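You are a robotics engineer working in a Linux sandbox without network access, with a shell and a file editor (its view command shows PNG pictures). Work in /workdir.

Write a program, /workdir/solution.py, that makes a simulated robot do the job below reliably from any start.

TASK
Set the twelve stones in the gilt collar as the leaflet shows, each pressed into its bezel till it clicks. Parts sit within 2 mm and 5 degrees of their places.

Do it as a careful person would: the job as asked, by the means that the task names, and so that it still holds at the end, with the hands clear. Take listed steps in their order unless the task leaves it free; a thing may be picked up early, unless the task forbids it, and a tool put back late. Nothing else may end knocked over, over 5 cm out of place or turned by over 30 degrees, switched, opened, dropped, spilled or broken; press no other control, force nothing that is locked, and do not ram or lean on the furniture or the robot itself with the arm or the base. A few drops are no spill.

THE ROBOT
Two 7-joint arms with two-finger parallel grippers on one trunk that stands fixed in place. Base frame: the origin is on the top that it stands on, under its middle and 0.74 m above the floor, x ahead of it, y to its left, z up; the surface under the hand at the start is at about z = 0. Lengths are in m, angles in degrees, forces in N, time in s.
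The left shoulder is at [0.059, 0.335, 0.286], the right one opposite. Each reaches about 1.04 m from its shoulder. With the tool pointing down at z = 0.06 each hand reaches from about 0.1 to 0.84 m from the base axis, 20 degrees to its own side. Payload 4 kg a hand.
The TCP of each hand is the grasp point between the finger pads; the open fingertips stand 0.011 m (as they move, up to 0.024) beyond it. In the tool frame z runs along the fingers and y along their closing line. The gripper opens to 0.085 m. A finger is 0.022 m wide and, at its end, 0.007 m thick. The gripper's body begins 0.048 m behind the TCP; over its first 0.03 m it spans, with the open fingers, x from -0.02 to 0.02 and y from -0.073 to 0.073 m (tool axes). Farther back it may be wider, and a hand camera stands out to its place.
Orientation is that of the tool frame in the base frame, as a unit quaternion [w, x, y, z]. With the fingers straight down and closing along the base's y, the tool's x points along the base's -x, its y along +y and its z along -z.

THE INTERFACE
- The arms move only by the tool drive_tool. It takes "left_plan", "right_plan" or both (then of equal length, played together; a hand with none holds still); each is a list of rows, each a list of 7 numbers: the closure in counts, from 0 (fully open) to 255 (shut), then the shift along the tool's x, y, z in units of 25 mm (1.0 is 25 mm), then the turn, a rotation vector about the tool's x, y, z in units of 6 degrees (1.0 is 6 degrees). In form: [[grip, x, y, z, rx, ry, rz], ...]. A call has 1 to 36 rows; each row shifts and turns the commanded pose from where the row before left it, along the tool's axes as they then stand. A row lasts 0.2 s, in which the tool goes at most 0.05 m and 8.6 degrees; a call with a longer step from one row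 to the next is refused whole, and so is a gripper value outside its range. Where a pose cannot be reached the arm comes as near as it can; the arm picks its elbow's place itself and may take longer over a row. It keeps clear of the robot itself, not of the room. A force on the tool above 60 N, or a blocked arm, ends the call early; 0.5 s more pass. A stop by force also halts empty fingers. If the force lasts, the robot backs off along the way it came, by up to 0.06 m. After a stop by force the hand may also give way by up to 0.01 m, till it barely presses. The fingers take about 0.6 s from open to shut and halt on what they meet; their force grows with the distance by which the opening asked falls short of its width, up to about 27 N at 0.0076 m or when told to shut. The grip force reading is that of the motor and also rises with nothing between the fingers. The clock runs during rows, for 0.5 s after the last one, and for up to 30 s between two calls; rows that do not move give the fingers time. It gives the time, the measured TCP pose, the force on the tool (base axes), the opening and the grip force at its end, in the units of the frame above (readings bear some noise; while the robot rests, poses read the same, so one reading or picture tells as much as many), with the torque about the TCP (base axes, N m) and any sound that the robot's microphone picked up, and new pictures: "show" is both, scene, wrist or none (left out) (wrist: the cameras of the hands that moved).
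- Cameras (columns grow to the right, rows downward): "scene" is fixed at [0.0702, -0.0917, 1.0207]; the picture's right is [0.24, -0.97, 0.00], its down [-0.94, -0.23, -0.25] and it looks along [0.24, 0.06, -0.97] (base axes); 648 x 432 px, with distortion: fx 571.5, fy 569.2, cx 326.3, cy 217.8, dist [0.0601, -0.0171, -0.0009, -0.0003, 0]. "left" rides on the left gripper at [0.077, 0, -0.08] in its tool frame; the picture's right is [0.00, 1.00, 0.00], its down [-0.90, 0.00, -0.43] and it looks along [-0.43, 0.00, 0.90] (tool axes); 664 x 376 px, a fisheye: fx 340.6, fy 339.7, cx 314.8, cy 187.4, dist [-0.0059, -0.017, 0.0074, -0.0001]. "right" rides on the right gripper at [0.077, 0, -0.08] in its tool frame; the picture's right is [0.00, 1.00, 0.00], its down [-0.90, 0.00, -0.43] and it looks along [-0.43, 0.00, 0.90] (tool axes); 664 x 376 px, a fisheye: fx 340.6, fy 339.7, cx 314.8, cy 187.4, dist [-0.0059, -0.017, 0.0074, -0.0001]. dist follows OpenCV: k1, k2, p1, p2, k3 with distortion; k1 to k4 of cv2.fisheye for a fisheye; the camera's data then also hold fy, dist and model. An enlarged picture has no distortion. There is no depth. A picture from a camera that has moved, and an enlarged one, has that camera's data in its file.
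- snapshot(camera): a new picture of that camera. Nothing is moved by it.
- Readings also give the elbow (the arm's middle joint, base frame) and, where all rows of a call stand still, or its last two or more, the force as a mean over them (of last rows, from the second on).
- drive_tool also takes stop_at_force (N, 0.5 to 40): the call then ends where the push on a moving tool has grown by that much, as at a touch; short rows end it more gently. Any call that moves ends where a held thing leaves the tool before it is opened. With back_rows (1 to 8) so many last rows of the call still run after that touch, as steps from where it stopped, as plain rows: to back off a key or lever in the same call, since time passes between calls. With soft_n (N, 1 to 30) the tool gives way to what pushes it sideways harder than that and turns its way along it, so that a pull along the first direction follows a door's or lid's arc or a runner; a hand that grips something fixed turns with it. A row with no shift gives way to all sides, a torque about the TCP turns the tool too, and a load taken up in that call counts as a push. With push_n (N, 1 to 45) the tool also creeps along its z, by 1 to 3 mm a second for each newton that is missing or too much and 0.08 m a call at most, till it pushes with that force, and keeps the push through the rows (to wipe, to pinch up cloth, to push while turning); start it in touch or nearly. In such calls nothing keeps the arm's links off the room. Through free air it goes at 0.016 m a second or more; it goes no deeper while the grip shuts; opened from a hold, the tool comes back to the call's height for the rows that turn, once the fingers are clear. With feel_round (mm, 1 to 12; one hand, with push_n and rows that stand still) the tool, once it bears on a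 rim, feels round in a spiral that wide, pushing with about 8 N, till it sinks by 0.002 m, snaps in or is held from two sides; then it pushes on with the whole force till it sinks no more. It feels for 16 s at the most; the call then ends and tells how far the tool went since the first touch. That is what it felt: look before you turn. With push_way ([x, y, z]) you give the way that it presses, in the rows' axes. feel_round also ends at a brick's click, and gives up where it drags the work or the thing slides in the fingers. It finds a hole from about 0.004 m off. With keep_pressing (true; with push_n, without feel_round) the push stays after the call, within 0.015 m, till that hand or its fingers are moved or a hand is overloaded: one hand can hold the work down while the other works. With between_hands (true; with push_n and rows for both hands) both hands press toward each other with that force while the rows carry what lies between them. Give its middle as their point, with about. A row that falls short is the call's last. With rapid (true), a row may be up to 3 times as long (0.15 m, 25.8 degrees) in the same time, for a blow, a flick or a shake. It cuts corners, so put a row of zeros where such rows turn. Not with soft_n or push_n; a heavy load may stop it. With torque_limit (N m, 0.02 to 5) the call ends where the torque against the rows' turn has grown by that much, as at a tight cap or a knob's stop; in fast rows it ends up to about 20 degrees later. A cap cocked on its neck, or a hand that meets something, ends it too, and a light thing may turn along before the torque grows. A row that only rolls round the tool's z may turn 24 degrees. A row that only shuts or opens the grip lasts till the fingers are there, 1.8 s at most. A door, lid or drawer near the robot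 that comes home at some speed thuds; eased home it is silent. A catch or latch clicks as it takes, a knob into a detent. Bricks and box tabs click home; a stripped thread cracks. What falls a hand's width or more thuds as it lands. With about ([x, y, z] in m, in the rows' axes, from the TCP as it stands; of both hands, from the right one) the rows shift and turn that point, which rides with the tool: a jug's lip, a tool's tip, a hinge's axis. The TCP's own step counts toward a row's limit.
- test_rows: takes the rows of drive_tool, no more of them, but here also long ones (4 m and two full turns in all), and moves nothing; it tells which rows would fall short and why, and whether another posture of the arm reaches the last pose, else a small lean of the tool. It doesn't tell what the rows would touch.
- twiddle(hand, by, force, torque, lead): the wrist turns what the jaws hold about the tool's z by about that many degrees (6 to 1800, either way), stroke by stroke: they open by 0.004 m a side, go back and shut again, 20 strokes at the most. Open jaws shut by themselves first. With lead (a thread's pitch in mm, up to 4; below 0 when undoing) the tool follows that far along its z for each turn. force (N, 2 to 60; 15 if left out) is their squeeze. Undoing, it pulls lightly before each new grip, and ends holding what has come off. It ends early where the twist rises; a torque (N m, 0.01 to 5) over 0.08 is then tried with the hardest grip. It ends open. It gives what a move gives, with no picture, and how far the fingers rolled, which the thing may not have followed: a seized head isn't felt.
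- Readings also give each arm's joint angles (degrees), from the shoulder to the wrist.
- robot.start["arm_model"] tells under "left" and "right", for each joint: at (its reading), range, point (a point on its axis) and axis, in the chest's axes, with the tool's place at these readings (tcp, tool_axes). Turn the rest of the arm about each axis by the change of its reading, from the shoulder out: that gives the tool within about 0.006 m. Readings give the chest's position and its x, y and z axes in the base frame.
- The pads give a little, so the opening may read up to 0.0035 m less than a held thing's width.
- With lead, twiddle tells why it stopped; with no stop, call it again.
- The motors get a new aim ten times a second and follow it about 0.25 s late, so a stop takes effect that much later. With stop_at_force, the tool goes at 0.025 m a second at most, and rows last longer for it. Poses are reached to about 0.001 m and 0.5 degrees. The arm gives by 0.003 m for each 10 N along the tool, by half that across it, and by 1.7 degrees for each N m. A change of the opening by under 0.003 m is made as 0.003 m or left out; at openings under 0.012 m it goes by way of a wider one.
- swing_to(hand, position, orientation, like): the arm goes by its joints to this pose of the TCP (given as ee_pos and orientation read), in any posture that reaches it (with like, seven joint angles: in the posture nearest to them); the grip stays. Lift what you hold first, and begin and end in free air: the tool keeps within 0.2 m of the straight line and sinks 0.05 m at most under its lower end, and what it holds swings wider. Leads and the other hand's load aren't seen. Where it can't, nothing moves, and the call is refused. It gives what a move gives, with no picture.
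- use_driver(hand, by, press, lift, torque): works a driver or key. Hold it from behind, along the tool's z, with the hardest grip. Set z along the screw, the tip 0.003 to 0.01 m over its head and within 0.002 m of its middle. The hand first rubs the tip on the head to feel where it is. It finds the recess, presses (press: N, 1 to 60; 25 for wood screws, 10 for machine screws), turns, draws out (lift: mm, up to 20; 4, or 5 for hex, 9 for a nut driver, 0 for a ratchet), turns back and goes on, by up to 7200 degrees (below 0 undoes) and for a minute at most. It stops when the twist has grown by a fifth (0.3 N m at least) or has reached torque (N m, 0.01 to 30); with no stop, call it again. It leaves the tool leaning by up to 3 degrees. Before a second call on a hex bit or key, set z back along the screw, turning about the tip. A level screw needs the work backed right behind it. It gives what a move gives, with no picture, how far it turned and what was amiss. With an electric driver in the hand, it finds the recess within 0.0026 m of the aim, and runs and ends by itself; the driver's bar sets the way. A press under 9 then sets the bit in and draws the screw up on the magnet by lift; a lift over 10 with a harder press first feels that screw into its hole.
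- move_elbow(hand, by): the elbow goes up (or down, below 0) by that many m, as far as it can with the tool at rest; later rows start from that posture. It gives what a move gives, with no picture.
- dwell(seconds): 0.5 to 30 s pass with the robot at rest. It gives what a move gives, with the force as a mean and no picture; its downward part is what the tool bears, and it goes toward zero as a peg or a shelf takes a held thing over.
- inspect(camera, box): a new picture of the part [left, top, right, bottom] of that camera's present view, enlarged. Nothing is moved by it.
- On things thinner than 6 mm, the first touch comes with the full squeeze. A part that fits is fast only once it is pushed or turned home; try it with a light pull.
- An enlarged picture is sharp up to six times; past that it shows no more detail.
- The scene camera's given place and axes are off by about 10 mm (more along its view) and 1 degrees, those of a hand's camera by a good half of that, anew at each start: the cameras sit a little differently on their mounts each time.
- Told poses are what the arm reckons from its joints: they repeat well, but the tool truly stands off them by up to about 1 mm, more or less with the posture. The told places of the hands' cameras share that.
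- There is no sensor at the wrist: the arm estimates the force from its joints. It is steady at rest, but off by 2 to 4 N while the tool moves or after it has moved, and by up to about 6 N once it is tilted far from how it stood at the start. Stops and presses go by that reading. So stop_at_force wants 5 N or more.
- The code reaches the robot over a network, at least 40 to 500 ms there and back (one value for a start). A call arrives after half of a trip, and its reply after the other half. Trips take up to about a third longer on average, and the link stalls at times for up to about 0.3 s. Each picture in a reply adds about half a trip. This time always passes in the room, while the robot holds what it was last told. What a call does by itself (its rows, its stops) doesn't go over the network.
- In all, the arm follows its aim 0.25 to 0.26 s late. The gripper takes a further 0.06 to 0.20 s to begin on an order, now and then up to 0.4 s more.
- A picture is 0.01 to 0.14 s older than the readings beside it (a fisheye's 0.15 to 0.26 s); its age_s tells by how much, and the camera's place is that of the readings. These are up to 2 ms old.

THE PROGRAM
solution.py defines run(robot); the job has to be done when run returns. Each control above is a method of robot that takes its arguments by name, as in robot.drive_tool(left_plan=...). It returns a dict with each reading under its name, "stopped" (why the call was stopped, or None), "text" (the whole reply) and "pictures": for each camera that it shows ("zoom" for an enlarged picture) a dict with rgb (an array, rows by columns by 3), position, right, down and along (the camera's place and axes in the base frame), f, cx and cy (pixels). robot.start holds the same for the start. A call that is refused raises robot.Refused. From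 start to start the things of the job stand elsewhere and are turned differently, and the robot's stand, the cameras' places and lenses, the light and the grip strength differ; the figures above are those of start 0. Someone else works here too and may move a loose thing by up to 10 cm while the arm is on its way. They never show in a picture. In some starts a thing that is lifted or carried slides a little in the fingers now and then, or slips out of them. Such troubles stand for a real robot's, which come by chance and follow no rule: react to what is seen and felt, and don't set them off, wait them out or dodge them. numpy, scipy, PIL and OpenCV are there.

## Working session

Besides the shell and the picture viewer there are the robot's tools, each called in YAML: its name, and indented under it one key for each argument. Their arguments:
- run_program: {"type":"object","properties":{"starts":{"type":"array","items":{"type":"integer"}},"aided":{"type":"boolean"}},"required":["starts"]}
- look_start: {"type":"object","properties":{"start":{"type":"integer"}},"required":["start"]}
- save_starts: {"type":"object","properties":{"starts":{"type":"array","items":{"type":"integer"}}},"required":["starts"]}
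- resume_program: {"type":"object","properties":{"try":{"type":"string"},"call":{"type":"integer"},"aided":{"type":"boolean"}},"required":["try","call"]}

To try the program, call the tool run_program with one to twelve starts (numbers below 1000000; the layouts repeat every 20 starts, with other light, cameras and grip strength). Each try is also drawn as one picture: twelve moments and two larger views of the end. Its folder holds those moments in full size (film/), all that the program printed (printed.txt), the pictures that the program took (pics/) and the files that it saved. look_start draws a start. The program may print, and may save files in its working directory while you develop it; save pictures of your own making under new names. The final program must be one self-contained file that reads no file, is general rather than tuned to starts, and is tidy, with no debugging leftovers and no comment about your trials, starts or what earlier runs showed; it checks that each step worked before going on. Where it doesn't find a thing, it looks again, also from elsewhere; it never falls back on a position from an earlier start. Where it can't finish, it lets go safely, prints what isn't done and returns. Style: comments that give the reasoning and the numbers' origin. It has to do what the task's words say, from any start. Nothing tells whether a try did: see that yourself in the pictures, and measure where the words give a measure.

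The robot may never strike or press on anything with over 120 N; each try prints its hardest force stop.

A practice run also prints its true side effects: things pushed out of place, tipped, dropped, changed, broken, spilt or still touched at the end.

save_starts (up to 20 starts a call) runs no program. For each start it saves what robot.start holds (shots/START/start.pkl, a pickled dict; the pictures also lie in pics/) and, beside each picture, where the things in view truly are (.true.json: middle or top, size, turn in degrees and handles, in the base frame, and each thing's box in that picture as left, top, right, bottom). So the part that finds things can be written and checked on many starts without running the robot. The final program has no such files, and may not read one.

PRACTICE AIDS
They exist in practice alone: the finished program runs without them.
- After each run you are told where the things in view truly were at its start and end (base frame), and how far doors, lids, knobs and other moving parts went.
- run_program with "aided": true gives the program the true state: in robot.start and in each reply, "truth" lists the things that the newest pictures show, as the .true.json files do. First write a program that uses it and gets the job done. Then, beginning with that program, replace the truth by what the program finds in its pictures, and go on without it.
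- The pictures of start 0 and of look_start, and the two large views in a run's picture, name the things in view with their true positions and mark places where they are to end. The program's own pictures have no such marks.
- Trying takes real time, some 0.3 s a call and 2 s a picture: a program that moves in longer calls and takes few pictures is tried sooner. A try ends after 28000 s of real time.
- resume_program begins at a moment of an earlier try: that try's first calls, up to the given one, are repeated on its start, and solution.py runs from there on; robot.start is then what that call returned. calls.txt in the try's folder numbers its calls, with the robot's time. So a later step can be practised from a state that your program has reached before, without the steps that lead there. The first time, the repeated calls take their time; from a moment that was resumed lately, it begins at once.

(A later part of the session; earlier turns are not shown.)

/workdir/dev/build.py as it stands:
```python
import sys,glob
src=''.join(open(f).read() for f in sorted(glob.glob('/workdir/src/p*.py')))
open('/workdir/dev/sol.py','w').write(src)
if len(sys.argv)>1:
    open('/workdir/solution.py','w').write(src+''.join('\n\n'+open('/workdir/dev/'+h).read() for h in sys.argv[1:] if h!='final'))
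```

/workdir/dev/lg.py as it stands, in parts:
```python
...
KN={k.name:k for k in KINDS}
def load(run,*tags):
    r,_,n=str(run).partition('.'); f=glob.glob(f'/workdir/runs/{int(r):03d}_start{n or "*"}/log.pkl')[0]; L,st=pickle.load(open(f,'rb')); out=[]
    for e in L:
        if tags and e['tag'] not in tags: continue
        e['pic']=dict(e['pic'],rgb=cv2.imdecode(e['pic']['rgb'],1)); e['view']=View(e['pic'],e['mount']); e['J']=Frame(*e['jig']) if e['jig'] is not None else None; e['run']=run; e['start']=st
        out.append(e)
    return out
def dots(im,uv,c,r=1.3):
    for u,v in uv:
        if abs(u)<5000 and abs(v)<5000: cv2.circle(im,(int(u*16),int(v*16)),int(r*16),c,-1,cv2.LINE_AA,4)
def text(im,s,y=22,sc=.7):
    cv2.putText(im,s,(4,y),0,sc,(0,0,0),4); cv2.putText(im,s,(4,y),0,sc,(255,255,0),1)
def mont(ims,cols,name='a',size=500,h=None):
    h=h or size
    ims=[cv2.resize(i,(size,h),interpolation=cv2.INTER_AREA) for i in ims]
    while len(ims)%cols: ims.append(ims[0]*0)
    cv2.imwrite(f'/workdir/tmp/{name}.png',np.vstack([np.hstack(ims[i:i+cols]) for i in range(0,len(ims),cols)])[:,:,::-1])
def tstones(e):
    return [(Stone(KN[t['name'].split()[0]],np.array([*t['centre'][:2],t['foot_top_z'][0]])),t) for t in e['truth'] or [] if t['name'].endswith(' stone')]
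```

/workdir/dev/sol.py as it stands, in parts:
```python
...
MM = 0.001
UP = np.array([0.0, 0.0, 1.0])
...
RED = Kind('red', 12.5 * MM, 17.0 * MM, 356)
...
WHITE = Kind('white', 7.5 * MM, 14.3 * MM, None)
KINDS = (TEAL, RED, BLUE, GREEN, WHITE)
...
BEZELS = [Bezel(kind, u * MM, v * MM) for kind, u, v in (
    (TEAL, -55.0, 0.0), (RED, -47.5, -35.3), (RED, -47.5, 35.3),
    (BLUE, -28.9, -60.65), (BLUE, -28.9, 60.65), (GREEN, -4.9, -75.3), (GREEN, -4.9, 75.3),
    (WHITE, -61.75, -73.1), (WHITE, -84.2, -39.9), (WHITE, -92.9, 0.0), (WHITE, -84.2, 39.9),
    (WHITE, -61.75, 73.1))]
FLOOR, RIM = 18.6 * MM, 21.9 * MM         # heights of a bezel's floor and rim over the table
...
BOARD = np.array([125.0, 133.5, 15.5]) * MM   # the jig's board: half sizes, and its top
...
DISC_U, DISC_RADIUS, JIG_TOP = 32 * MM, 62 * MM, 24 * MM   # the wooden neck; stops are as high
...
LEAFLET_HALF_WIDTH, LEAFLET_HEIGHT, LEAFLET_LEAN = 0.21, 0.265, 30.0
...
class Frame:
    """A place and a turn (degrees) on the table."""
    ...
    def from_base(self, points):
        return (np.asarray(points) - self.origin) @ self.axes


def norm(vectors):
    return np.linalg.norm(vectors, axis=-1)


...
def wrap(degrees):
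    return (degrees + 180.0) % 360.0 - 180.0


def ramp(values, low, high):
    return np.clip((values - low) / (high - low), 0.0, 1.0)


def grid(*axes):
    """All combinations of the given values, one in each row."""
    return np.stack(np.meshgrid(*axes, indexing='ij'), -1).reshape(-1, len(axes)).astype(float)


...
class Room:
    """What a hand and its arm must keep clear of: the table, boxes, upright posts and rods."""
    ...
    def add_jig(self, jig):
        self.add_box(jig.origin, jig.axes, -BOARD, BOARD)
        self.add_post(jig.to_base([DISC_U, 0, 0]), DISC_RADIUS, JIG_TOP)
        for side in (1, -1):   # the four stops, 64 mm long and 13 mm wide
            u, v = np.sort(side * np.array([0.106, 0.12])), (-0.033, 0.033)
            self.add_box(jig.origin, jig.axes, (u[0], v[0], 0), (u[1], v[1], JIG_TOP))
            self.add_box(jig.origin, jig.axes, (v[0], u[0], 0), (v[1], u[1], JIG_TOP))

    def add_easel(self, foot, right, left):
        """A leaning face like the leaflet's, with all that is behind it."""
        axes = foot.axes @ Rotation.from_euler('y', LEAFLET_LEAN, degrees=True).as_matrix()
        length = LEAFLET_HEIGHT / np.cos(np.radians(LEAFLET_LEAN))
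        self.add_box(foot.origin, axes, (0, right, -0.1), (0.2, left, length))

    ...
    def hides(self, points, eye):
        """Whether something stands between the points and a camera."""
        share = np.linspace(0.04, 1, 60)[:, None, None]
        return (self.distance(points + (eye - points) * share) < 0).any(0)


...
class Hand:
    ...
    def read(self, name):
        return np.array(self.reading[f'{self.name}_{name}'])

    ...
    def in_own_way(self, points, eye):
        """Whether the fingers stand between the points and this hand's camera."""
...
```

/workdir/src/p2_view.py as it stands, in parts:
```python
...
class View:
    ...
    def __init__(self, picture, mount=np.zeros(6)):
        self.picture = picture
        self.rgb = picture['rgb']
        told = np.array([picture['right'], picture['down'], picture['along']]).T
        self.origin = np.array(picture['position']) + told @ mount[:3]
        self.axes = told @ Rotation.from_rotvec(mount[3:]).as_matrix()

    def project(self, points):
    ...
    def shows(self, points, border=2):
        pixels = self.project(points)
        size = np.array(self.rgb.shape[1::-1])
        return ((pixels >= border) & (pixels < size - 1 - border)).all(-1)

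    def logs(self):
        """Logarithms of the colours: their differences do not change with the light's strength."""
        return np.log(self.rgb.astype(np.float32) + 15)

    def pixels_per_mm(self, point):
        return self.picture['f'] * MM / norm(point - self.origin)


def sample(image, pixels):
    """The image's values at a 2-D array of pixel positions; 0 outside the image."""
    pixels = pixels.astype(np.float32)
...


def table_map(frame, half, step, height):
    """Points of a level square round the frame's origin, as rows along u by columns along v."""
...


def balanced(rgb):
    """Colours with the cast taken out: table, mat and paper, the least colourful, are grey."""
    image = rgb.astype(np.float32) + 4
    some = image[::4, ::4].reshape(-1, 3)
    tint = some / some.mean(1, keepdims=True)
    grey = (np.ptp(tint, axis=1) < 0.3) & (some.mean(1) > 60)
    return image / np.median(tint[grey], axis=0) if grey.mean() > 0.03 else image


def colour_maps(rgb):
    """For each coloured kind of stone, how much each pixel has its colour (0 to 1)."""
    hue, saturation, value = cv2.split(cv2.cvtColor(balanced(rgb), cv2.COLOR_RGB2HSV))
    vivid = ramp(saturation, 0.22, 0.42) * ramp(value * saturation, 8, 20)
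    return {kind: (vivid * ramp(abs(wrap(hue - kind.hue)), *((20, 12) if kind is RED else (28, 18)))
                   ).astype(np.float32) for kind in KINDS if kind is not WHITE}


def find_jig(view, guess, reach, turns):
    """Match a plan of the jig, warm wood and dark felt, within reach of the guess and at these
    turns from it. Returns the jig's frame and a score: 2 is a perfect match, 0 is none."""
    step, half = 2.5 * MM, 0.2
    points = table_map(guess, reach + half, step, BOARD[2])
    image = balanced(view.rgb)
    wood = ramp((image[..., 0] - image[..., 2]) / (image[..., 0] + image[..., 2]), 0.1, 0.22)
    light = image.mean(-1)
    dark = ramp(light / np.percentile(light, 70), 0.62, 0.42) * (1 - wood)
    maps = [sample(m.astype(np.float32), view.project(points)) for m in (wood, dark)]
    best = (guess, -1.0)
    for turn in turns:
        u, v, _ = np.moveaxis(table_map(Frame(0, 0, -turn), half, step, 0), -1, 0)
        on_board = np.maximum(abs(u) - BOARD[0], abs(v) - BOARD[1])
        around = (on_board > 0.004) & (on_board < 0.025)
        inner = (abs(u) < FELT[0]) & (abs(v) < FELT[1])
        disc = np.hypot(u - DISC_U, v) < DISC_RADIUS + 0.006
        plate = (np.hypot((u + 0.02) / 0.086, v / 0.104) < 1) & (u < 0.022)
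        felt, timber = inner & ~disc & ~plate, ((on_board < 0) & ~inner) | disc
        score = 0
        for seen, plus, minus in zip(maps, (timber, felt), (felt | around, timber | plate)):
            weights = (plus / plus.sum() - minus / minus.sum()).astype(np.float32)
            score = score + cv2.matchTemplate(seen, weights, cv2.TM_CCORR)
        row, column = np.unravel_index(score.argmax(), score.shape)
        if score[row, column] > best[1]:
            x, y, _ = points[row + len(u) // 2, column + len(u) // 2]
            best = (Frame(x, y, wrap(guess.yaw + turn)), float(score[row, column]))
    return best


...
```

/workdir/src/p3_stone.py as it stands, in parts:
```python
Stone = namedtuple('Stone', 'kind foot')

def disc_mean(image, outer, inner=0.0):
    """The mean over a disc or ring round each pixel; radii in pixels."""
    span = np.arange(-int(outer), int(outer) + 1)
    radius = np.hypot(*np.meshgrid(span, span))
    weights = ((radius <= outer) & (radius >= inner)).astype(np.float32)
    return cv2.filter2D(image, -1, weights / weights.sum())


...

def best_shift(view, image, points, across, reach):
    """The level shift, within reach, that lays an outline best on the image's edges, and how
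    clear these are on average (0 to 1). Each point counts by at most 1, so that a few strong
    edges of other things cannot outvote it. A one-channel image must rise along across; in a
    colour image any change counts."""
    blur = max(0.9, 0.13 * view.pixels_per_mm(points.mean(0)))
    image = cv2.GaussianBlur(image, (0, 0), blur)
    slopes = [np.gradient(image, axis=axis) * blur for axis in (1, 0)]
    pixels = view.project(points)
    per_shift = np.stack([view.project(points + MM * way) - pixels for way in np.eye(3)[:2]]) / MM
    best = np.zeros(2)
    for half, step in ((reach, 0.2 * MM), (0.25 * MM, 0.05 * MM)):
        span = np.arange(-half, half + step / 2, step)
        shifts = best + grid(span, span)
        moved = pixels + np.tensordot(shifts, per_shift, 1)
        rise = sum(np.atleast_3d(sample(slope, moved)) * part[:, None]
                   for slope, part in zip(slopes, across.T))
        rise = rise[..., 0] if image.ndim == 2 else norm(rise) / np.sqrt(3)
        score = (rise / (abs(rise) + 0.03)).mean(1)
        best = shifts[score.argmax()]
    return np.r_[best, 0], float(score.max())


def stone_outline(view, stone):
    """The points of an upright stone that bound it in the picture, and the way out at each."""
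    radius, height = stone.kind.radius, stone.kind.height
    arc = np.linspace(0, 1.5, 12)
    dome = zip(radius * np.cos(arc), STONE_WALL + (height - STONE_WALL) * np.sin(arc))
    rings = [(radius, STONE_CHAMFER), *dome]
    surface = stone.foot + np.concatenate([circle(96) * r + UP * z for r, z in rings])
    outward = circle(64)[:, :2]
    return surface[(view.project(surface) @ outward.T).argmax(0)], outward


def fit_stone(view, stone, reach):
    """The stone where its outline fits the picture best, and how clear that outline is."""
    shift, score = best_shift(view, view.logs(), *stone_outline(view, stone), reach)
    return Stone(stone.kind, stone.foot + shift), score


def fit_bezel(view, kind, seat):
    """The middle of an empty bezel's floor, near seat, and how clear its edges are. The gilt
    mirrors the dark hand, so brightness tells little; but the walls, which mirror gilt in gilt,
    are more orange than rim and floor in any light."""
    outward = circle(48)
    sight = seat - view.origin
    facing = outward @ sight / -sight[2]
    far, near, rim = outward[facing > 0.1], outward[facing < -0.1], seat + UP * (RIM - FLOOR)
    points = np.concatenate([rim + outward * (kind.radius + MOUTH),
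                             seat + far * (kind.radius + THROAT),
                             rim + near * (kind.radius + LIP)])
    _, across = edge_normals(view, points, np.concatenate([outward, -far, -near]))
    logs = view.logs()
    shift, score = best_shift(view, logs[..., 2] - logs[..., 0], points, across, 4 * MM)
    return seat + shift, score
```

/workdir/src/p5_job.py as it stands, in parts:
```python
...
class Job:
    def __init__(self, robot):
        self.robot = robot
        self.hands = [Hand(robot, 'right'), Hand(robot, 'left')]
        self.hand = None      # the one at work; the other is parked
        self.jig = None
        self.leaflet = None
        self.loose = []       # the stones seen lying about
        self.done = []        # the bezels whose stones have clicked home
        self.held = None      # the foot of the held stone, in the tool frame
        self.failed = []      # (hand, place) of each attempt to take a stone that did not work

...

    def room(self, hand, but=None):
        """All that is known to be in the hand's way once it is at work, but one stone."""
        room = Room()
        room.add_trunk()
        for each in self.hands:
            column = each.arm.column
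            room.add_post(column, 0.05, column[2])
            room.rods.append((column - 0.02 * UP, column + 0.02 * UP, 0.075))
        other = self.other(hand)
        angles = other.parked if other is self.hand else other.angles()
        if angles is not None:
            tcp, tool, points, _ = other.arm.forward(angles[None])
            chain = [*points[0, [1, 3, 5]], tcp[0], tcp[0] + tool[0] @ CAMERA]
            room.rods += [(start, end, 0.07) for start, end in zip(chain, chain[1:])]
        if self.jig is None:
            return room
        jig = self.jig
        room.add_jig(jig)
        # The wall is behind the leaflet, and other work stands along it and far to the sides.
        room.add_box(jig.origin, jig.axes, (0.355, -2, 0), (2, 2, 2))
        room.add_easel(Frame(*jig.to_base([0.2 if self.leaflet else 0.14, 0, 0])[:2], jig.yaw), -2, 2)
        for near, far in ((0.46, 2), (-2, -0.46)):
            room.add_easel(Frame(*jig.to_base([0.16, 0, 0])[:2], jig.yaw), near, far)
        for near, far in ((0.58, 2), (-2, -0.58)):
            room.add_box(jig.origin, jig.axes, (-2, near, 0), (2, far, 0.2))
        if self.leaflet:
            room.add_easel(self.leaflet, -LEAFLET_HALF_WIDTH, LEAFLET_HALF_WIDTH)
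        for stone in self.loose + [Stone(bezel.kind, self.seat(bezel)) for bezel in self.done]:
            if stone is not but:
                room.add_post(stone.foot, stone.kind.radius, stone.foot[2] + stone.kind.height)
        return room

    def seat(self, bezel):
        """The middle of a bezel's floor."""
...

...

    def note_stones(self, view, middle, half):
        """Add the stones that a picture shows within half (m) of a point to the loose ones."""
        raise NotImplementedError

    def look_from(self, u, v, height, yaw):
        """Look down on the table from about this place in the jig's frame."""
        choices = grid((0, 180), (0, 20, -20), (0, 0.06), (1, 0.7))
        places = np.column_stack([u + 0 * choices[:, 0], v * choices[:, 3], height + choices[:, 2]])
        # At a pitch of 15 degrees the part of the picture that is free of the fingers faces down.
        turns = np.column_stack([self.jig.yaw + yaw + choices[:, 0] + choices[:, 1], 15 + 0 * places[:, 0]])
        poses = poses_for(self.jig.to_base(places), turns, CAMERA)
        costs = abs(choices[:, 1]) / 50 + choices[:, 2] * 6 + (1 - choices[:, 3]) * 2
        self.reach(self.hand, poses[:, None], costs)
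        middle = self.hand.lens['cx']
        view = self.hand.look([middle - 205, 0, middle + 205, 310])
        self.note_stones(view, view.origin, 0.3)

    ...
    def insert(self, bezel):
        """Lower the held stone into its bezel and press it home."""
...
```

View /workdir/tmp/a.png

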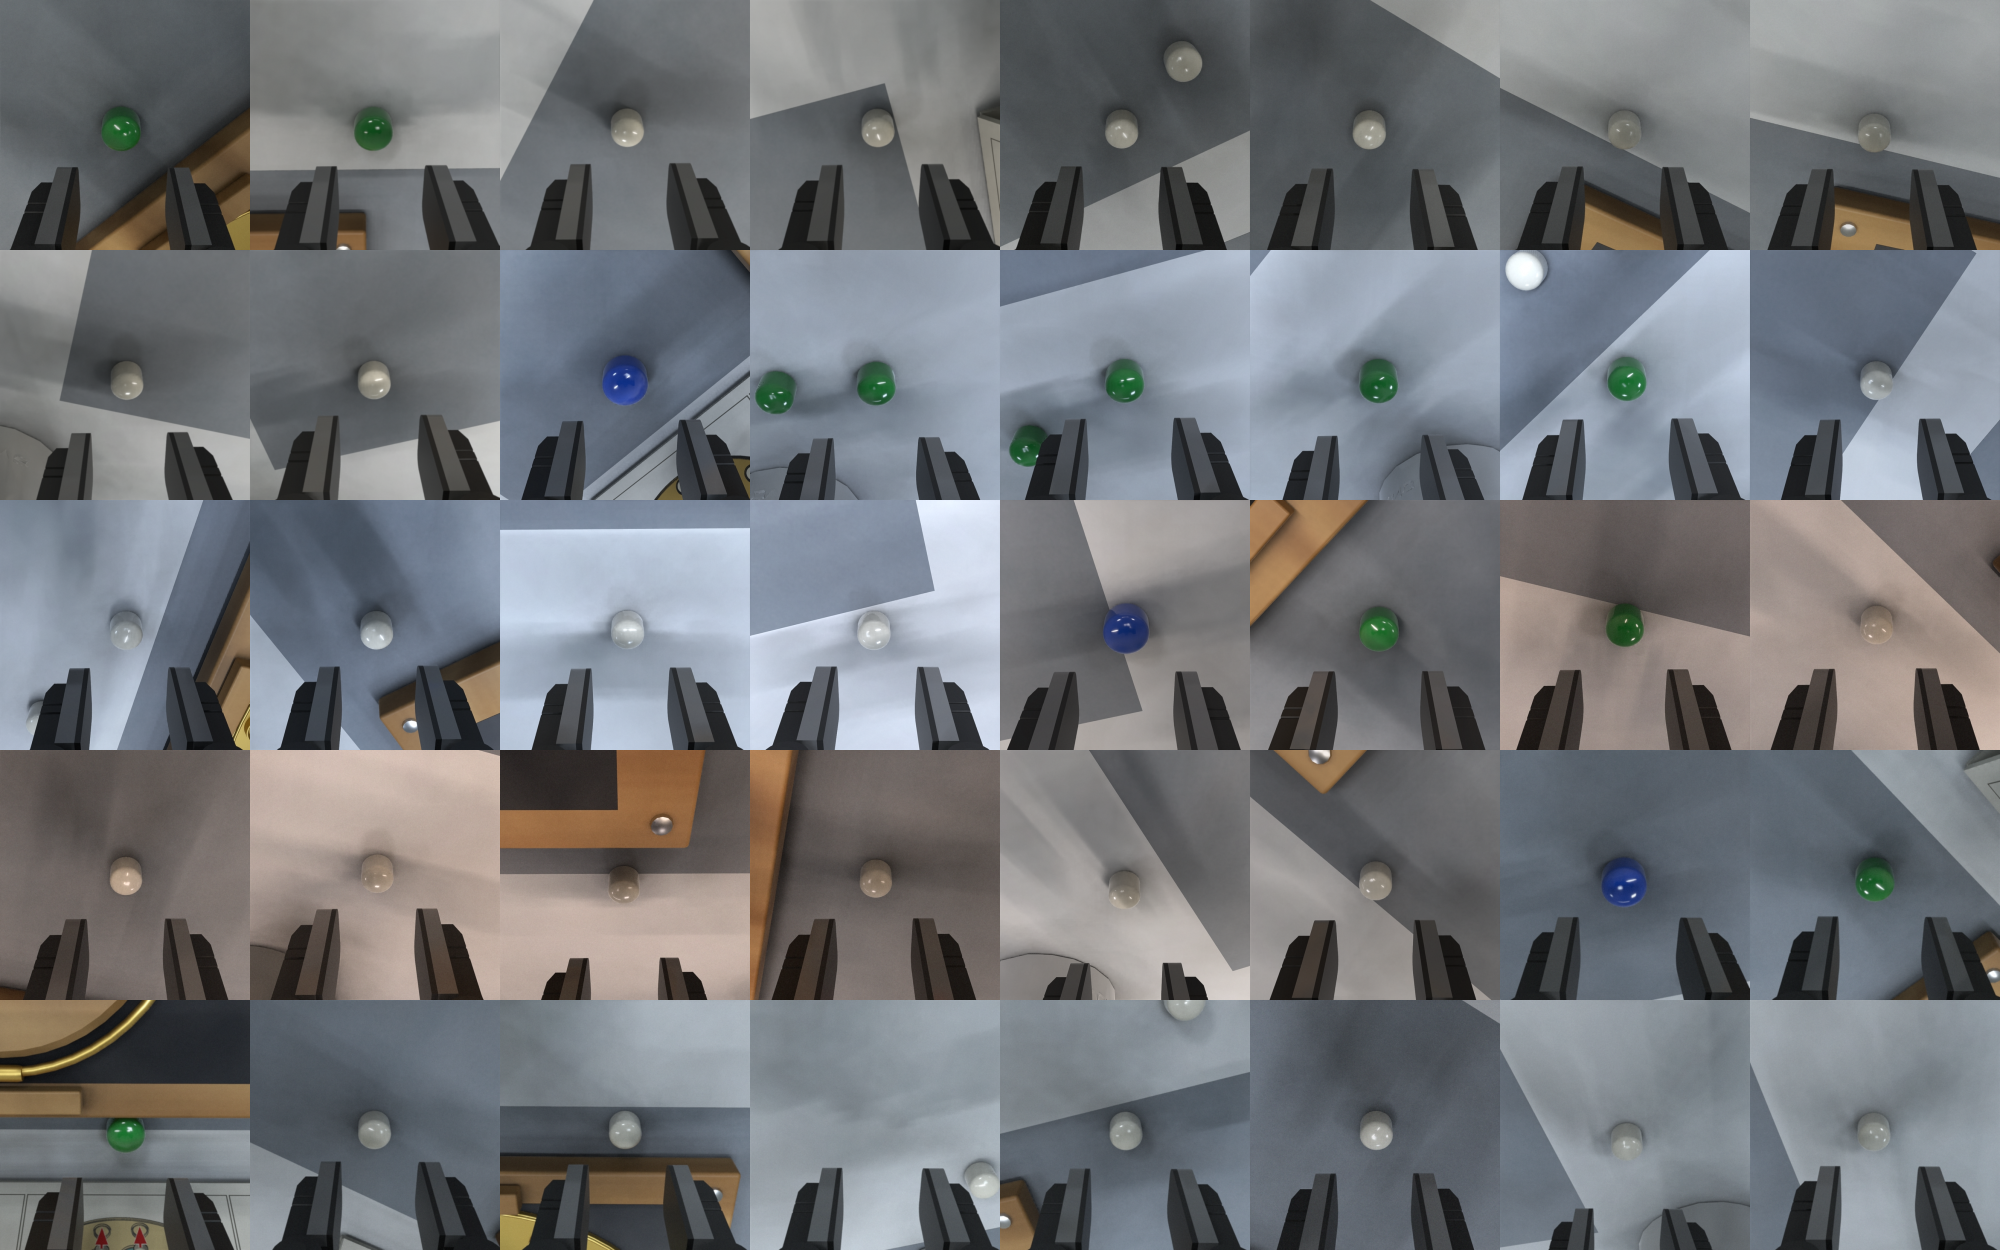

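```bash
cd /workdir && python3 - <<'E'
p='src/p3_stone.py'; s=open(p).read()
a=s.index('def disc_mean'); b=s.index('def best_shift')
s=s[:a]+'''def slopes(image, blur):
    """An image's change along columns and along rows, over one width of the blur."""
    image = cv2.GaussianBlur(image, (0, 0), blur)
    return [np.atleast_3d(np.gradient(image, axis=axis)) * blur for axis in (1, 0)]


def round_spots(view, middle, half):
    """Points, at half a stone's height, round which the picture's edges run in a ring of a
    stone's size, each with its kind, the best first. Only the edges' direction counts, so a white
    stone on the white table shows as well as a red one."""
    points = table_map(Frame(*middle[:2], 0), half, MM, 8 * MM)
    blur = 0.4 * view.pixels_per_mm(middle * [1, 1, 0])
    pixels = view.project(points)
    x, y = slopes(sample(cv2.GaussianBlur(view.logs(), (0, 0), blur), pixels), 1.0)
    # Doubling its angle makes an edge's direction the same whichever side is the brighter.
    direction = ((x + 1j * y) ** 2).sum(-1) / ((x * x + y * y).sum(-1) + 0.015 ** 2)
    offsets = np.add.outer(1j * np.arange(-20, 21), np.arange(-20, 21))
    spots = []
    for kind, colour in colour_maps(view.rgb).items():
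        ring = abs(abs(offsets) - kind.radius / MM - 0.7) < 1.3
        weights = ring * np.exp(2j * np.angle(offsets)) / ring.sum()
        score = (cv2.filter2D(direction.real, -1, weights.real)
                 + cv2.filter2D(direction.imag, -1, weights.imag))
        inside = round(1.2 * kind.radius / MM)
        score *= cv2.blur(sample(colour, pixels), (inside, inside)) > 0.5
        peaks = (score > 0.2) & (score >= cv2.dilate(score, np.ones((15, 15))))
        spots += [(score[k], kind, points[k]) for k in zip(*np.nonzero(peaks))]
    return [spot[1:] for spot in sorted(spots, key=lambda spot: -spot[0])]


'''+s[b:]
a=s.index('def best_shift'); b=s.index('def stone_outline')
s=s[:a]+'''def best_shift(view, image, points, across, reach):
    """The level shift, within reach, that lays an outline best on the image's edges, and how
    clear these are on average (0 to 1). Each point counts by at most 1, so that a few strong
    edges of other things cannot outvote it. A one-channel image must rise along across; in a
    colour image any change across the outline counts, and any change along it counts against."""
    scale = view.pixels_per_mm(points.mean(0))
    pixels = view.project(points)
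    border = int(2 * reach / MM * scale) + 12
    left, top = np.clip(pixels.min(0).astype(int) - border, 0, np.array(image.shape[1::-1]) - 3)
    right, bottom = np.maximum(pixels.max(0).astype(int) + border, [left + 3, top + 3])
    changes = slopes(image[top:bottom, left:right], max(0.9, 0.13 * scale))
    per_shift = np.stack([view.project(points + MM * way) - pixels for way in np.eye(3)[:2]]) / MM
    best = np.zeros(2)
    for half, step in ((reach, 0.25 * MM), (0.25 * MM, 0.05 * MM)):
        span = np.arange(-half, half + step / 2, step)
        shifts = best + grid(span, span)
        moved = pixels - [left, top] + np.tensordot(shifts, per_shift, 1)
        x, y = (np.atleast_3d(sample(change, moved)) for change in changes)
        rise, drift = x * across[:, :1] + y * across[:, 1:], x * across[:, 1:] - y * across[:, :1]
        if image.ndim == 2:
            score = (rise / (abs(rise) + 0.03)).mean((1, 2))
        else:
            score = ((norm(rise) - norm(drift)) / (norm(rise) + norm(drift) + 0.02)).mean(1)
        best = shifts[score.argmax()]
    return np.r_[best, 0], float(score.max())


'''+s[b:]
a=s.index('def fit_stone'); b=s.index('def fit_bezel')
s=s[:a]+'''def fit_stone(view, stone, reach, hidden=None):
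    """The stone where its outline fits the picture best, and how clear that outline is. hidden
    tells which points cannot be seen; 60 % of the outline must be left."""
    points, across = stone_outline(view, stone)
    seen = view.shows(points) & ~(hidden(points) if hidden else np.zeros(len(points), bool))
    if seen.mean() < 0.6:
        return stone, 0.0
    shift, score = best_shift(view, view.logs(), points[seen], across[seen], reach)
    return Stone(stone.kind, stone.foot + shift), score


'''+s[b:]
open(p,'w').write(s)

p='src/p2_view.py'; s=open(p).read()
a=s.index('def colour_maps'); b=s.index('def find_jig')
s=s[:a]+'''def colour_maps(rgb):
    """For each kind of stone, how much each pixel has its colour (0 to 1)."""
    hue, saturation, value = cv2.split(cv2.cvtColor(balanced(rgb), cv2.COLOR_RGB2HSV))
    vivid = ramp(saturation, 0.22, 0.42) * ramp(value * saturation, 8, 20)
    maps = {kind: vivid * ramp(abs(wrap(hue - kind.hue)), *((20, 12) if kind is RED else (28, 18)))
            for kind in KINDS if kind is not WHITE}
    maps[WHITE] = ramp(saturation, 0.42, 0.3) * ramp(value, 35, 55)
    return {kind: image.astype(np.float32) for kind, image in maps.items()}


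'''+s[b:]
s=s.replace("np.ptp(tint, axis=1) < 0.3","np.ptp(tint, axis=1) < 0.4")
s=s.replace('''    def logs(self):
        """Logarithms of the colours: their differences do not change with the light's strength."""
        return np.log(self.rgb.astype(np.float32) + 15)

''','').replace('''        self.rgb = picture['rgb']
''','''        self.rgb = picture['rgb']
        # Differences of logarithms do not change with the light's strength.
        self.logs = np.log(self.rgb.astype(np.float32) + 15)
''')
open(p,'w').write(s)
p='src/p3_stone.py'; s=open(p).read()
s=s.replace("    logs = view.logs()\n","").replace("logs[..., 2] - logs[..., 0], points, across, 4 * MM)","orange, points, across, 6 * MM)").replace("view.logs()","view.logs")
s=s.replace("    shift, score = best_shift(view, orange","    blueness = view.logs[..., 2] - view.logs[..., 0]\n    shift, score = best_shift(view, blueness")
open(p,'w').write(s)
E
grep -n "def note_stones" -A4 src/p5_job.py; python3 - <<'E'
p='/workdir/src/p5_job.py'; s=open(p).read()
a=s.index('    def note_stones'); b=s.index('    def look_from')
s=s[:a]+'''    def ground(self, point):
        """The height of what a stone would stand on at a point."""
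        u, v, _ = self.jig.from_base(point)
        if abs(u) > BOARD[0] or abs(v) > BOARD[1]:
            return 0.0
        if np.hypot(u - DISC_U, v) < DISC_RADIUS:
            return JIG_TOP
        return FLOOR if np.hypot((u + 0.02) / 0.086, v / 0.104) < 1 and u < 0.022 else BOARD[2]

    def stones_in(self, view, middle, half):
        """The stones that a picture shows within half (m) of a point, but those that are set."""
        hand, room, found = self.hand, self.fixtures(self.hand), []
        taken = [Stone(bezel.kind, self.seat(bezel)) for bezel in self.done]

        def hidden(points):
            return room.hides(points, view.origin) | hand.in_own_way(points, view.origin)

        for kind, point in round_spots(view, middle, half):
            # A stone on the jig is higher up along the same line of sight.
            sight = (view.origin - point) / (view.origin[2] - point[2])
            height = self.ground(point) and self.ground(point + sight * FLOOR)
            foot = point + sight * height - point[2] * UP
            if any(norm((foot - other.foot)[:2]) < other.kind.radius + 0.5 * kind.radius
                   for other in found + taken):
                continue
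            stone, score = fit_stone(view, Stone(kind, foot), 3 * MM, hidden)
            self.debug.append((stone, score))
            if score > 0.4:
                found.append(stone)
        return found

    def note_stones(self, view, middle, half):
        """Add the stones that a picture shows to the loose ones, in place of older sightings."""
        for stone in self.stones_in(view, middle, half):
            self.loose = [each for each in self.loose if norm((each.foot - stone.foot)[:2])
                          > 0.8 * (each.kind.radius + stone.kind.radius)] + [stone]

'''+s[b:]
s=s.replace('''    def room(self, hand, but=None):
        """All that is known to be in the hand's way once it is at work, but one stone."""
        room = Room()''','''    def fixtures(self, hand):
        """The robot, with the other arm as it stands while this hand works, the jig and the leaflet."""
        room = Room()''')
s=s.replace('''        if self.jig is None:
            return room
        jig = self.jig
        room.add_jig(jig)
''','''        if self.jig:
            room.add_jig(self.jig)
        if self.leaflet:
            room.add_easel(self.leaflet, -LEAFLET_HALF_WIDTH, LEAFLET_HALF_WIDTH)
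        return room

    def room(self, hand, but=None):
        """All that is or may be in the hand's way, but one stone."""
        room, jig = self.fixtures(hand), self.jig
''')
s=s.replace('''        if self.leaflet:
            room.add_easel(self.leaflet, -LEAFLET_HALF_WIDTH, LEAFLET_HALF_WIDTH)
        for stone in self.loose +''','''        for stone in self.loose +''')
s=s.replace("        self.failed = []  ","        self.debug = []\n        self.failed = []  ")
open(p,'w').write(s)
E
python3 dev/build.py
cat >> dev/lg.py <<'E'
class FR:
    def __init__(s,st): s.start=st
def job_of(e):
    j=Job(FR(e['start'])); j.jig=e['J']; j.leaflet=Frame(*e['leaflet']) if e['leaflet'] is not None else None; j.done=BEZELS[:e['done']]
    for h in j.hands:
        h.reading=dict(h.reading); h.reading[h.name+'_joint angles']=np.degrees(e['q'][h.name])
        if h.name==e['hand']:
            j.hand=h; h.mount=e['mount']; h.opening=e['opening']; h.reading[h.name+'_ee_pos']=e['p']; h.reading[h.name+'_orientation']=np.roll(Rotation.from_matrix(e['R']).as_quat(),1)
    j.held=e['held']
    return j
E
cat > tmp/t6.py <<'E'
import sys,time; sys.path.insert(0,'/workdir/dev')
from lg import *
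tp=[];fp=[];miss=[];t0=time.time();n=0
def crop(e,st,txt):
    v=e['view']; im=v.rgb.copy(); dots(im,v.project(stone_outline(v,st)[0])[::4],(255,0,255),.6); c=v.project(st.foot+.008*UP); h=int(22*v.pixels_per_mm(st.foot))
    im=cv2.resize(cv2.getRectSubPix(im,(2*h,2*h),tuple(c.astype(float))),(160,160)); text(im,txt,14,.42); return im
for run in sys.argv[1:]:
  for e in load(run,'look_from','look_again'):
    if e['truth'] is None: continue
    j=job_of(e); v=e['view']; n+=1
    if e['tag']=='look_from': mid,half=v.origin,.3
    else: mid,half=v.origin+v.axes[:,2]*v.origin[2]/-v.axes[2,2],.07
    j.debug=[]; found=j.stones_in(v,mid,half)
    T=[(s,t) for s,t in tstones(e) if not any(norm(j.seat(b)-s.foot)<.006 for b in j.done)]
    best={}
    for st,sc in j.debug:
        m=[i for i,(s,t) in enumerate(T) if s.kind is st.kind and norm((s.foot-st.foot)[:2])<.009]
        if m:
            if sc>best.get(m[0],(-1,))[0]: best[m[0]]=(sc,st)
        elif sc>.2: fp.append((sc,crop(e,st,'%s %d %s %.2f'%(run,e['n'],st.kind.name[0],sc))))
    room=j.fixtures(j.hand)
    for i,(s,t) in enumerate(T):
        pts=stone_outline(v,s)[0]; vis=(v.shows(pts)&~room.hides(pts,v.origin)&~j.hand.in_own_way(pts,v.origin)).mean()
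        if vis<.7 or abs(s.foot-mid)[:2].max()>half-.015: continue
        sc,st=best.get(i,(0,s)); tp.append((sc,crop(e,st,'%s %d %s %.2f'%(run,e['n'],s.kind.name[0],sc)),s.kind.name,e['tag'],norm((st.foot-s.foot)[:2])*1000))
print('sec/pic',(time.time()-t0)/n)
for tag in('look_from','look_again'):
  for k in KN:
    a=np.array([(t[0],t[4]) for t in tp if t[2]==k and t[3]==tag]); print(tag,k,len(a),np.percentile(a[:,0],[0,5,25,50,100]),'err',np.percentile(a[:,1],[50,95,100]))
tp.sort(key=lambda t:t[0]); fp.sort(key=lambda t:-t[0]); print('fp',len(fp),[round(f[0],2) for f in fp[:30]])
mont([t[1] for t in tp[:36]]+[f[1] for f in fp[:36]],12,'a',160)
E
python3 tmp/t6.py 7 9.1 9.2 9.3 9.4
```

```text
156:    def note_stones(self, view, middle, half):
157-        """Add the stones that a picture shows within half (m) of a point to the loose ones."""
158-        raise NotImplementedError
159-
160-    def look_from(self, u, v, height, yaw):
sec/pic 0.5220383290321596
look_from teal 9 [0.688 0.701 0.743 0.787 0.817] err [1.66  2.777 2.908]
look_from red 18 [0.715 0.721 0.757 0.777 0.847] err [1.199 2.203 2.866]
look_from blue 16 [0.622 0.651 0.704 0.744 0.796] err [1.111 2.703 3.08 ]
look_from green 19 [0.636 0.637 0.679 0.733 0.854] err [1.183 2.836 3.201]
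look_from white 48 [0.    0.281 0.444 0.611 0.887] err [1.348 5.331 7.745]
look_again teal 6 [0.239 0.314 0.542 0.559 0.618] err [1.204 2.421 2.656]
look_again red 10 [0.55  0.554 0.583 0.612 0.698] err [1.326 1.933 2.085]
look_again blue 10 [0.57  0.579 0.598 0.614 0.65 ] err [1.414 2.574 2.857]
look_again green 12 [0.59  0.598 0.629 0.644 0.682] err [1.381 2.443 2.694]
look_again white 32 [0.    0.082 0.517 0.75  0.829] err [1.1   3.718 5.766]
fp 382 [0.71, 0.69, 0.66, 0.65, 0.65, 0.65, 0.64, 0.63, 0.63, 0.63, 0.63, 0.62, 0.62, 0.61, 0.61, 0.59, 0.56, 0.56, 0.56, 0.55, 0.55, 0.54, 0.54, 0.53, 0.53, 0.41, 0.4, 0.4, 0.4, 0.4]
```

View /workdir/tmp/a.png

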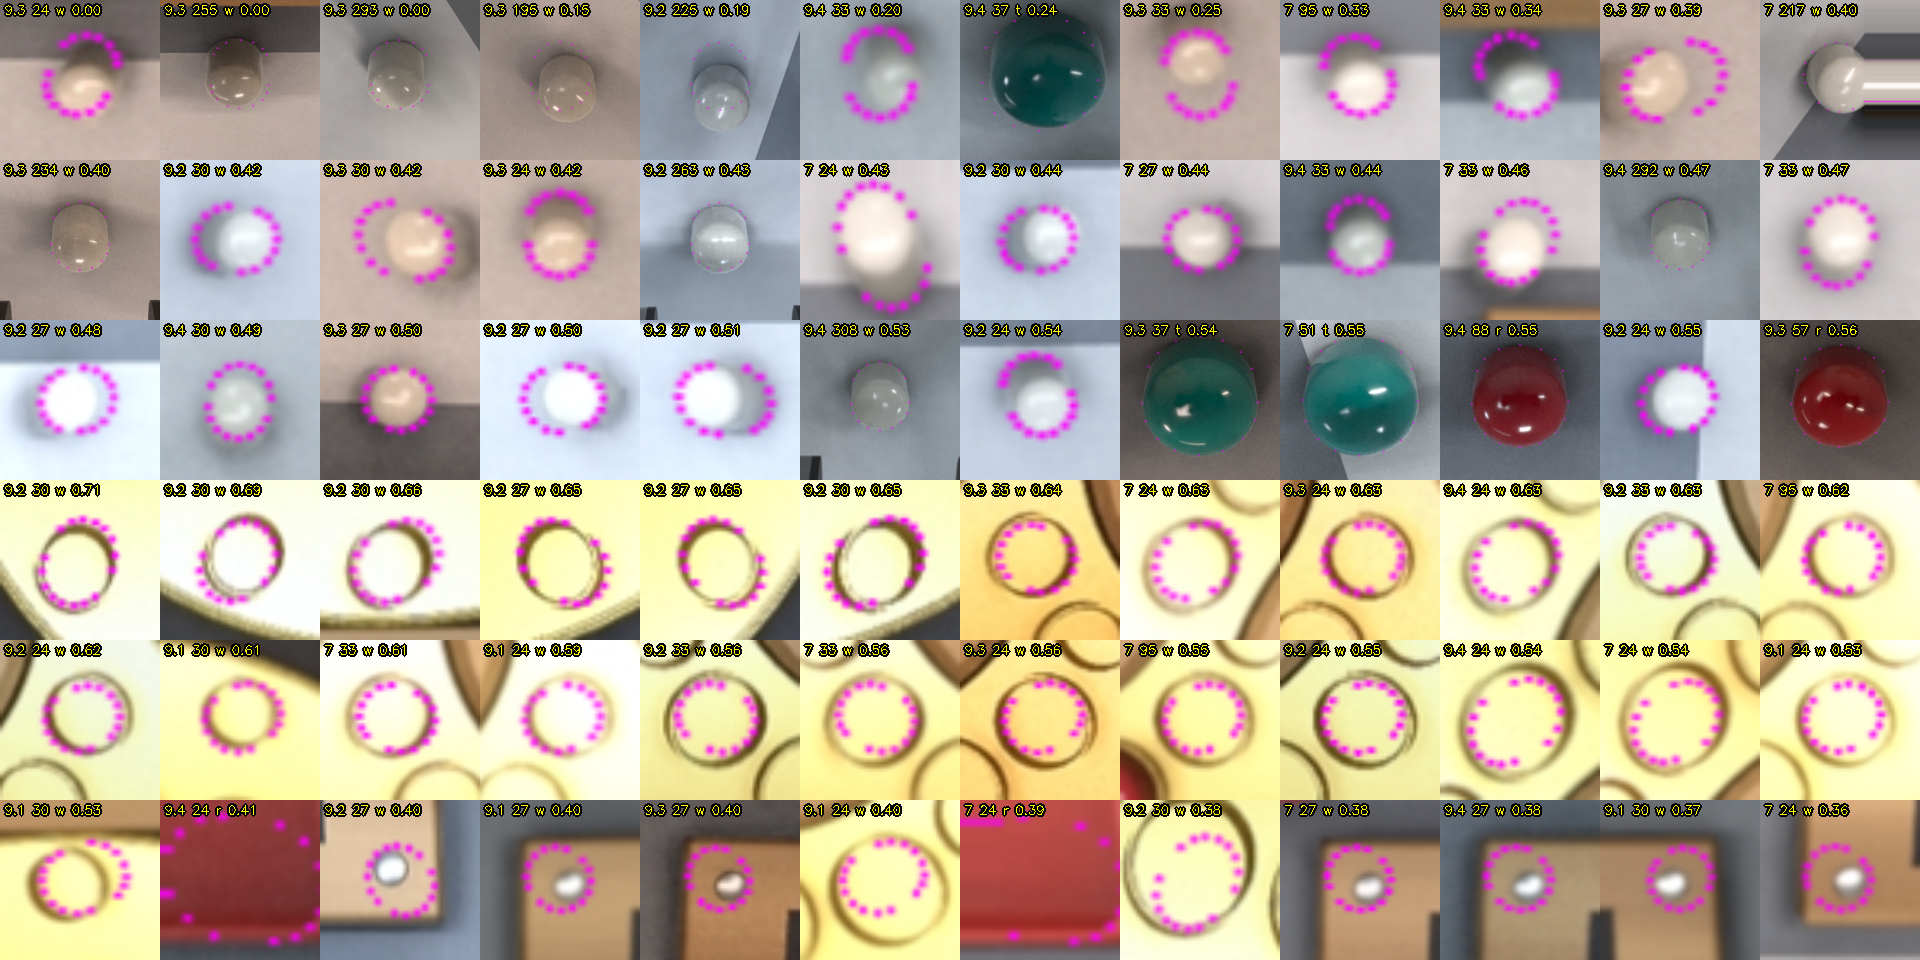

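```bash
cd /workdir && cat > tmp/t7.py <<'E'
import sys,time; sys.path.insert(0,'/workdir/dev')
from lg import *
ims=[]
for run,ns in (('7',(24,27,95)),('9.1',(27,30)),('9.2',(27,30,225,263)),('9.3',(24,27,33,255,293,195)),('9.4',(33,30,292))):
  for e in load(run,'look_from','look_again'):
    if e['n'] not in ns: continue
    v=e['view']; c=cv2.GaussianBlur(v.logs[...,0]*.5+v.logs[...,1]*.5-v.logs[...,2],(0,0),1.2*v.pixels_per_mm(v.origin*[1,1,0]))
    g=np.clip((c-np.median(c))*900+100,0,255).astype(np.uint8); g=np.dstack([g]*3); text(g,f"{run} {e['n']}"); ims.append(g)
mont(ims,6,'a',333)
E
python3 tmp/t7.py
```

```text
(no output)
```

View /workdir/tmp/a.png

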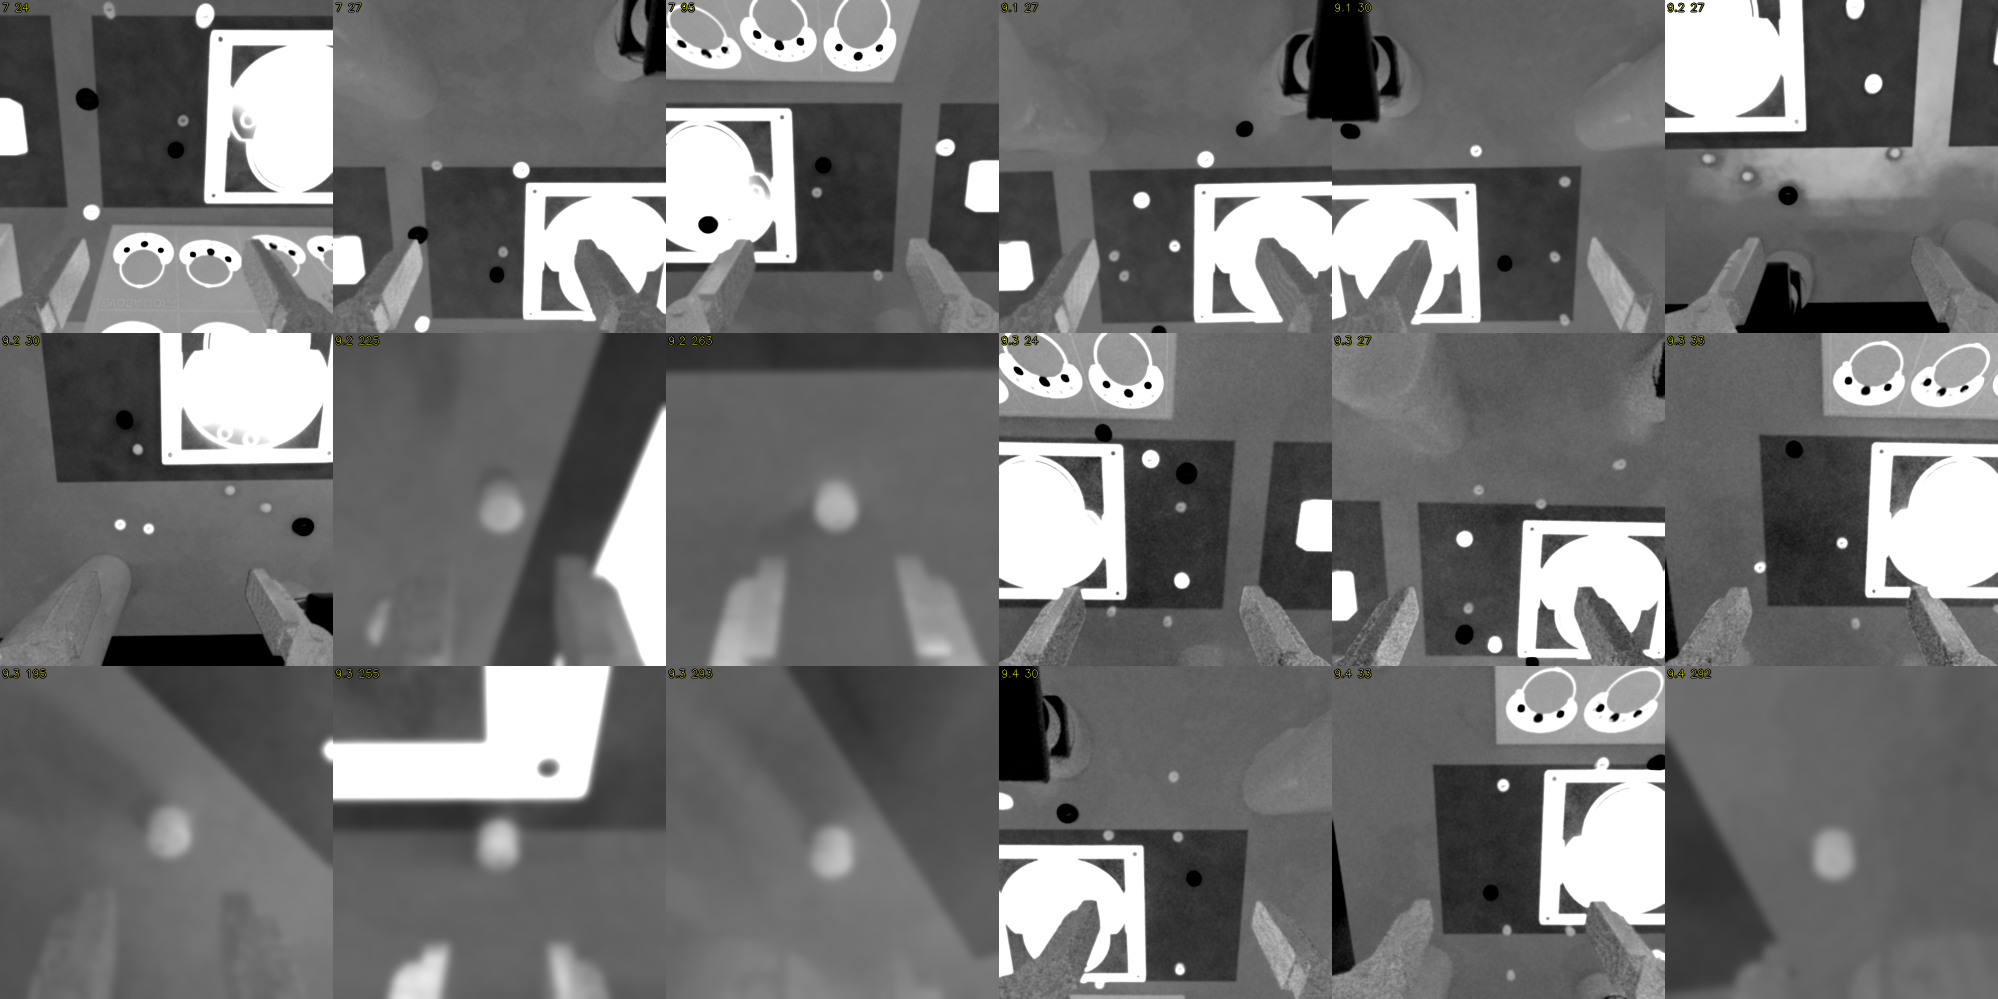

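```bash
cd /workdir && python3 - <<'E'
p='src/p2_view.py'; s=open(p).read()
s=s.replace('''        # Differences of logarithms do not change with the light's strength.
        self.logs = np.log(self.rgb.astype(np.float32) + 15)
''','''        # Brightness, yellow over blue and red over green, as logarithms, so that steps in them do
        # not change with the light. Yellow weighs most: a white stone is just 7 % creamier than
        # the table, but is so in any shadow.
        mix = np.array([[1, 1, 1], [6, 6, -12], [3, -3, 0]], np.float32) / 3
        self.tones = np.log(self.rgb.astype(np.float32) + 15) @ mix.T
''')
open(p,'w').write(s)
p='src/p3_stone.py'; s=open(p).read()
s=s.replace('''    blueness = view.logs[..., 2] - view.logs[..., 0]
    shift, score = best_shift(view, blueness, points, across, 6 * MM)''','''    shift, score = best_shift(view, -view.tones[..., 1] / 4, points, across, 6 * MM, 0.13)''')
s=s.replace("view.logs","view.tones").replace("def best_shift(view, image, points, across, reach):","def best_shift(view, image, points, across, reach, blur):").replace("max(0.9, 0.13 * scale)","max(0.9, blur * scale)").replace("across[seen], reach)","across[seen], reach, 0.25)")
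s=s.replace("0.015 ** 2","0.02 ** 2").replace("< 1.3\n","< 1.6\n").replace("score > 0.2)","score > 0.17)")
s=s.replace('''def fit_bezel''','''def contrast(view, stone):
    """By how much a stone's tone differs from that of most of what is round it."""
    points, outward = stone_outline(view, stone)
    pixels = view.project(points)
    middle = pixels.mean(0)
    inner = middle + (pixels - middle) * np.array([0.3, 0.5, 0.7])[:, None, None]
    outer = pixels + outward * np.array([3, 4, 5])[:, None, None] * view.pixels_per_mm(stone.foot)
    tone = np.median(sample(view.tones, inner), axis=(0, 1))
    return float(np.percentile(norm(sample(view.tones, outer).mean(0) - tone), 30))


def fit_bezel''')
open(p,'w').write(s)
p='src/p5_job.py'; s=open(p).read()
s=s.replace('''Stone(kind, foot), 3 * MM, hidden)
            self.debug.append((stone, score))
            if score > 0.4:''','''Stone(kind, foot), 5 * MM, hidden)
            self.debug.append((stone, score))
            if score > 0.33 and contrast(view, stone) > (0.6 if height or kind is not WHITE else 0.08):''')
open(p,'w').write(s)
s=open('tmp/t6.py').read()
s=s.replace("""'%s %d %s %.2f'%(run,e['n'],st.kind.name[0],sc))))""","""'%s %d %s %.2f %.2f'%(run,e['n'],st.kind.name[0],sc,co)),co))""")
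s=s.replace("        elif sc>.2: fp","        elif sc>.2 and (co:=contrast(v,st))>(.35 if st.foot[2] or st.kind is not WHITE else .05): fp")
s=s.replace("""'%s %d %s %.2f'%(run,e['n'],s.kind.name[0],sc)),s.kind.name,e['tag'],norm((st.foot-s.foot)[:2])*1000))""","""'%s %d %s %.2f %.2f'%(run,e['n'],s.kind.name[0],sc,contrast(v,st))),s.kind.name,e['tag'],norm((st.foot-s.foot)[:2])*1000,contrast(v,st)))""")
s=s.replace("(t[0],t[4]) for","(t[0],t[4],t[5]) for").replace("[50,95,100]))","[50,95,100]),'contrast',np.percentile(a[:,2],[0,5,50]))").replace("14,.42","14,.38")
open('tmp/t6.py','w').write(s)
E
python3 dev/build.py; python3 tmp/t6.py 7 9.1 9.2 9.3 9.4
```

```text
sec/pic 0.7190016085101713
look_from teal 9 [0.76  0.771 0.791 0.813 0.853] err [1.482 2.414 2.533] contrast [1.927 1.929 1.978]
look_from red 18 [0.803 0.814 0.847 0.852 0.913] err [1.096 2.143 2.922] contrast [1.964 2.02  2.175]
look_from blue 16 [0.726 0.788 0.864 0.879 0.917] err [1.094 2.942 3.161] contrast [2.709 2.729 2.952]
look_from green 19 [0.548 0.645 0.766 0.785 0.828] err [0.966 2.429 3.193] contrast [1.111 1.119 1.19 ]
look_from white 48 [0.466 0.522 0.57  0.661 0.818] err [1.006 3.228 4.891] contrast [0.269 0.28  0.501]
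look_again teal 6 [0.638 0.646 0.67  0.681 0.729] err [1.099 1.256 1.276] contrast [1.4   1.416 1.686]
look_again red 10 [0.745 0.751 0.765 0.798 0.856] err [1.272 1.826 1.866] contrast [1.863 1.894 2.032]
look_again blue 10 [0.759 0.796 0.846 0.856 0.885] err [1.441 2.295 2.685] contrast [2.69  2.706 2.825]
look_again green 12 [0.661 0.684 0.738 0.745 0.78 ] err [1.188 2.074 2.128] contrast [1.15  1.163 1.24 ]
look_again white 32 [0.435 0.512 0.642 0.746 0.81 ] err [1.216 2.397 2.839] contrast [0.243 0.279 0.556]
fp 96 [0.58, 0.55, 0.47, 0.45, 0.43, 0.4, 0.4, 0.37, 0.36, 0.35, 0.34, 0.33, 0.33, 0.32, 0.32, 0.31, 0.31, 0.3, 0.3, 0.3, 0.3, 0.3, 0.29, 0.29, 0.29, 0.28, 0.28, 0.28, 0.28, 0.27]
```

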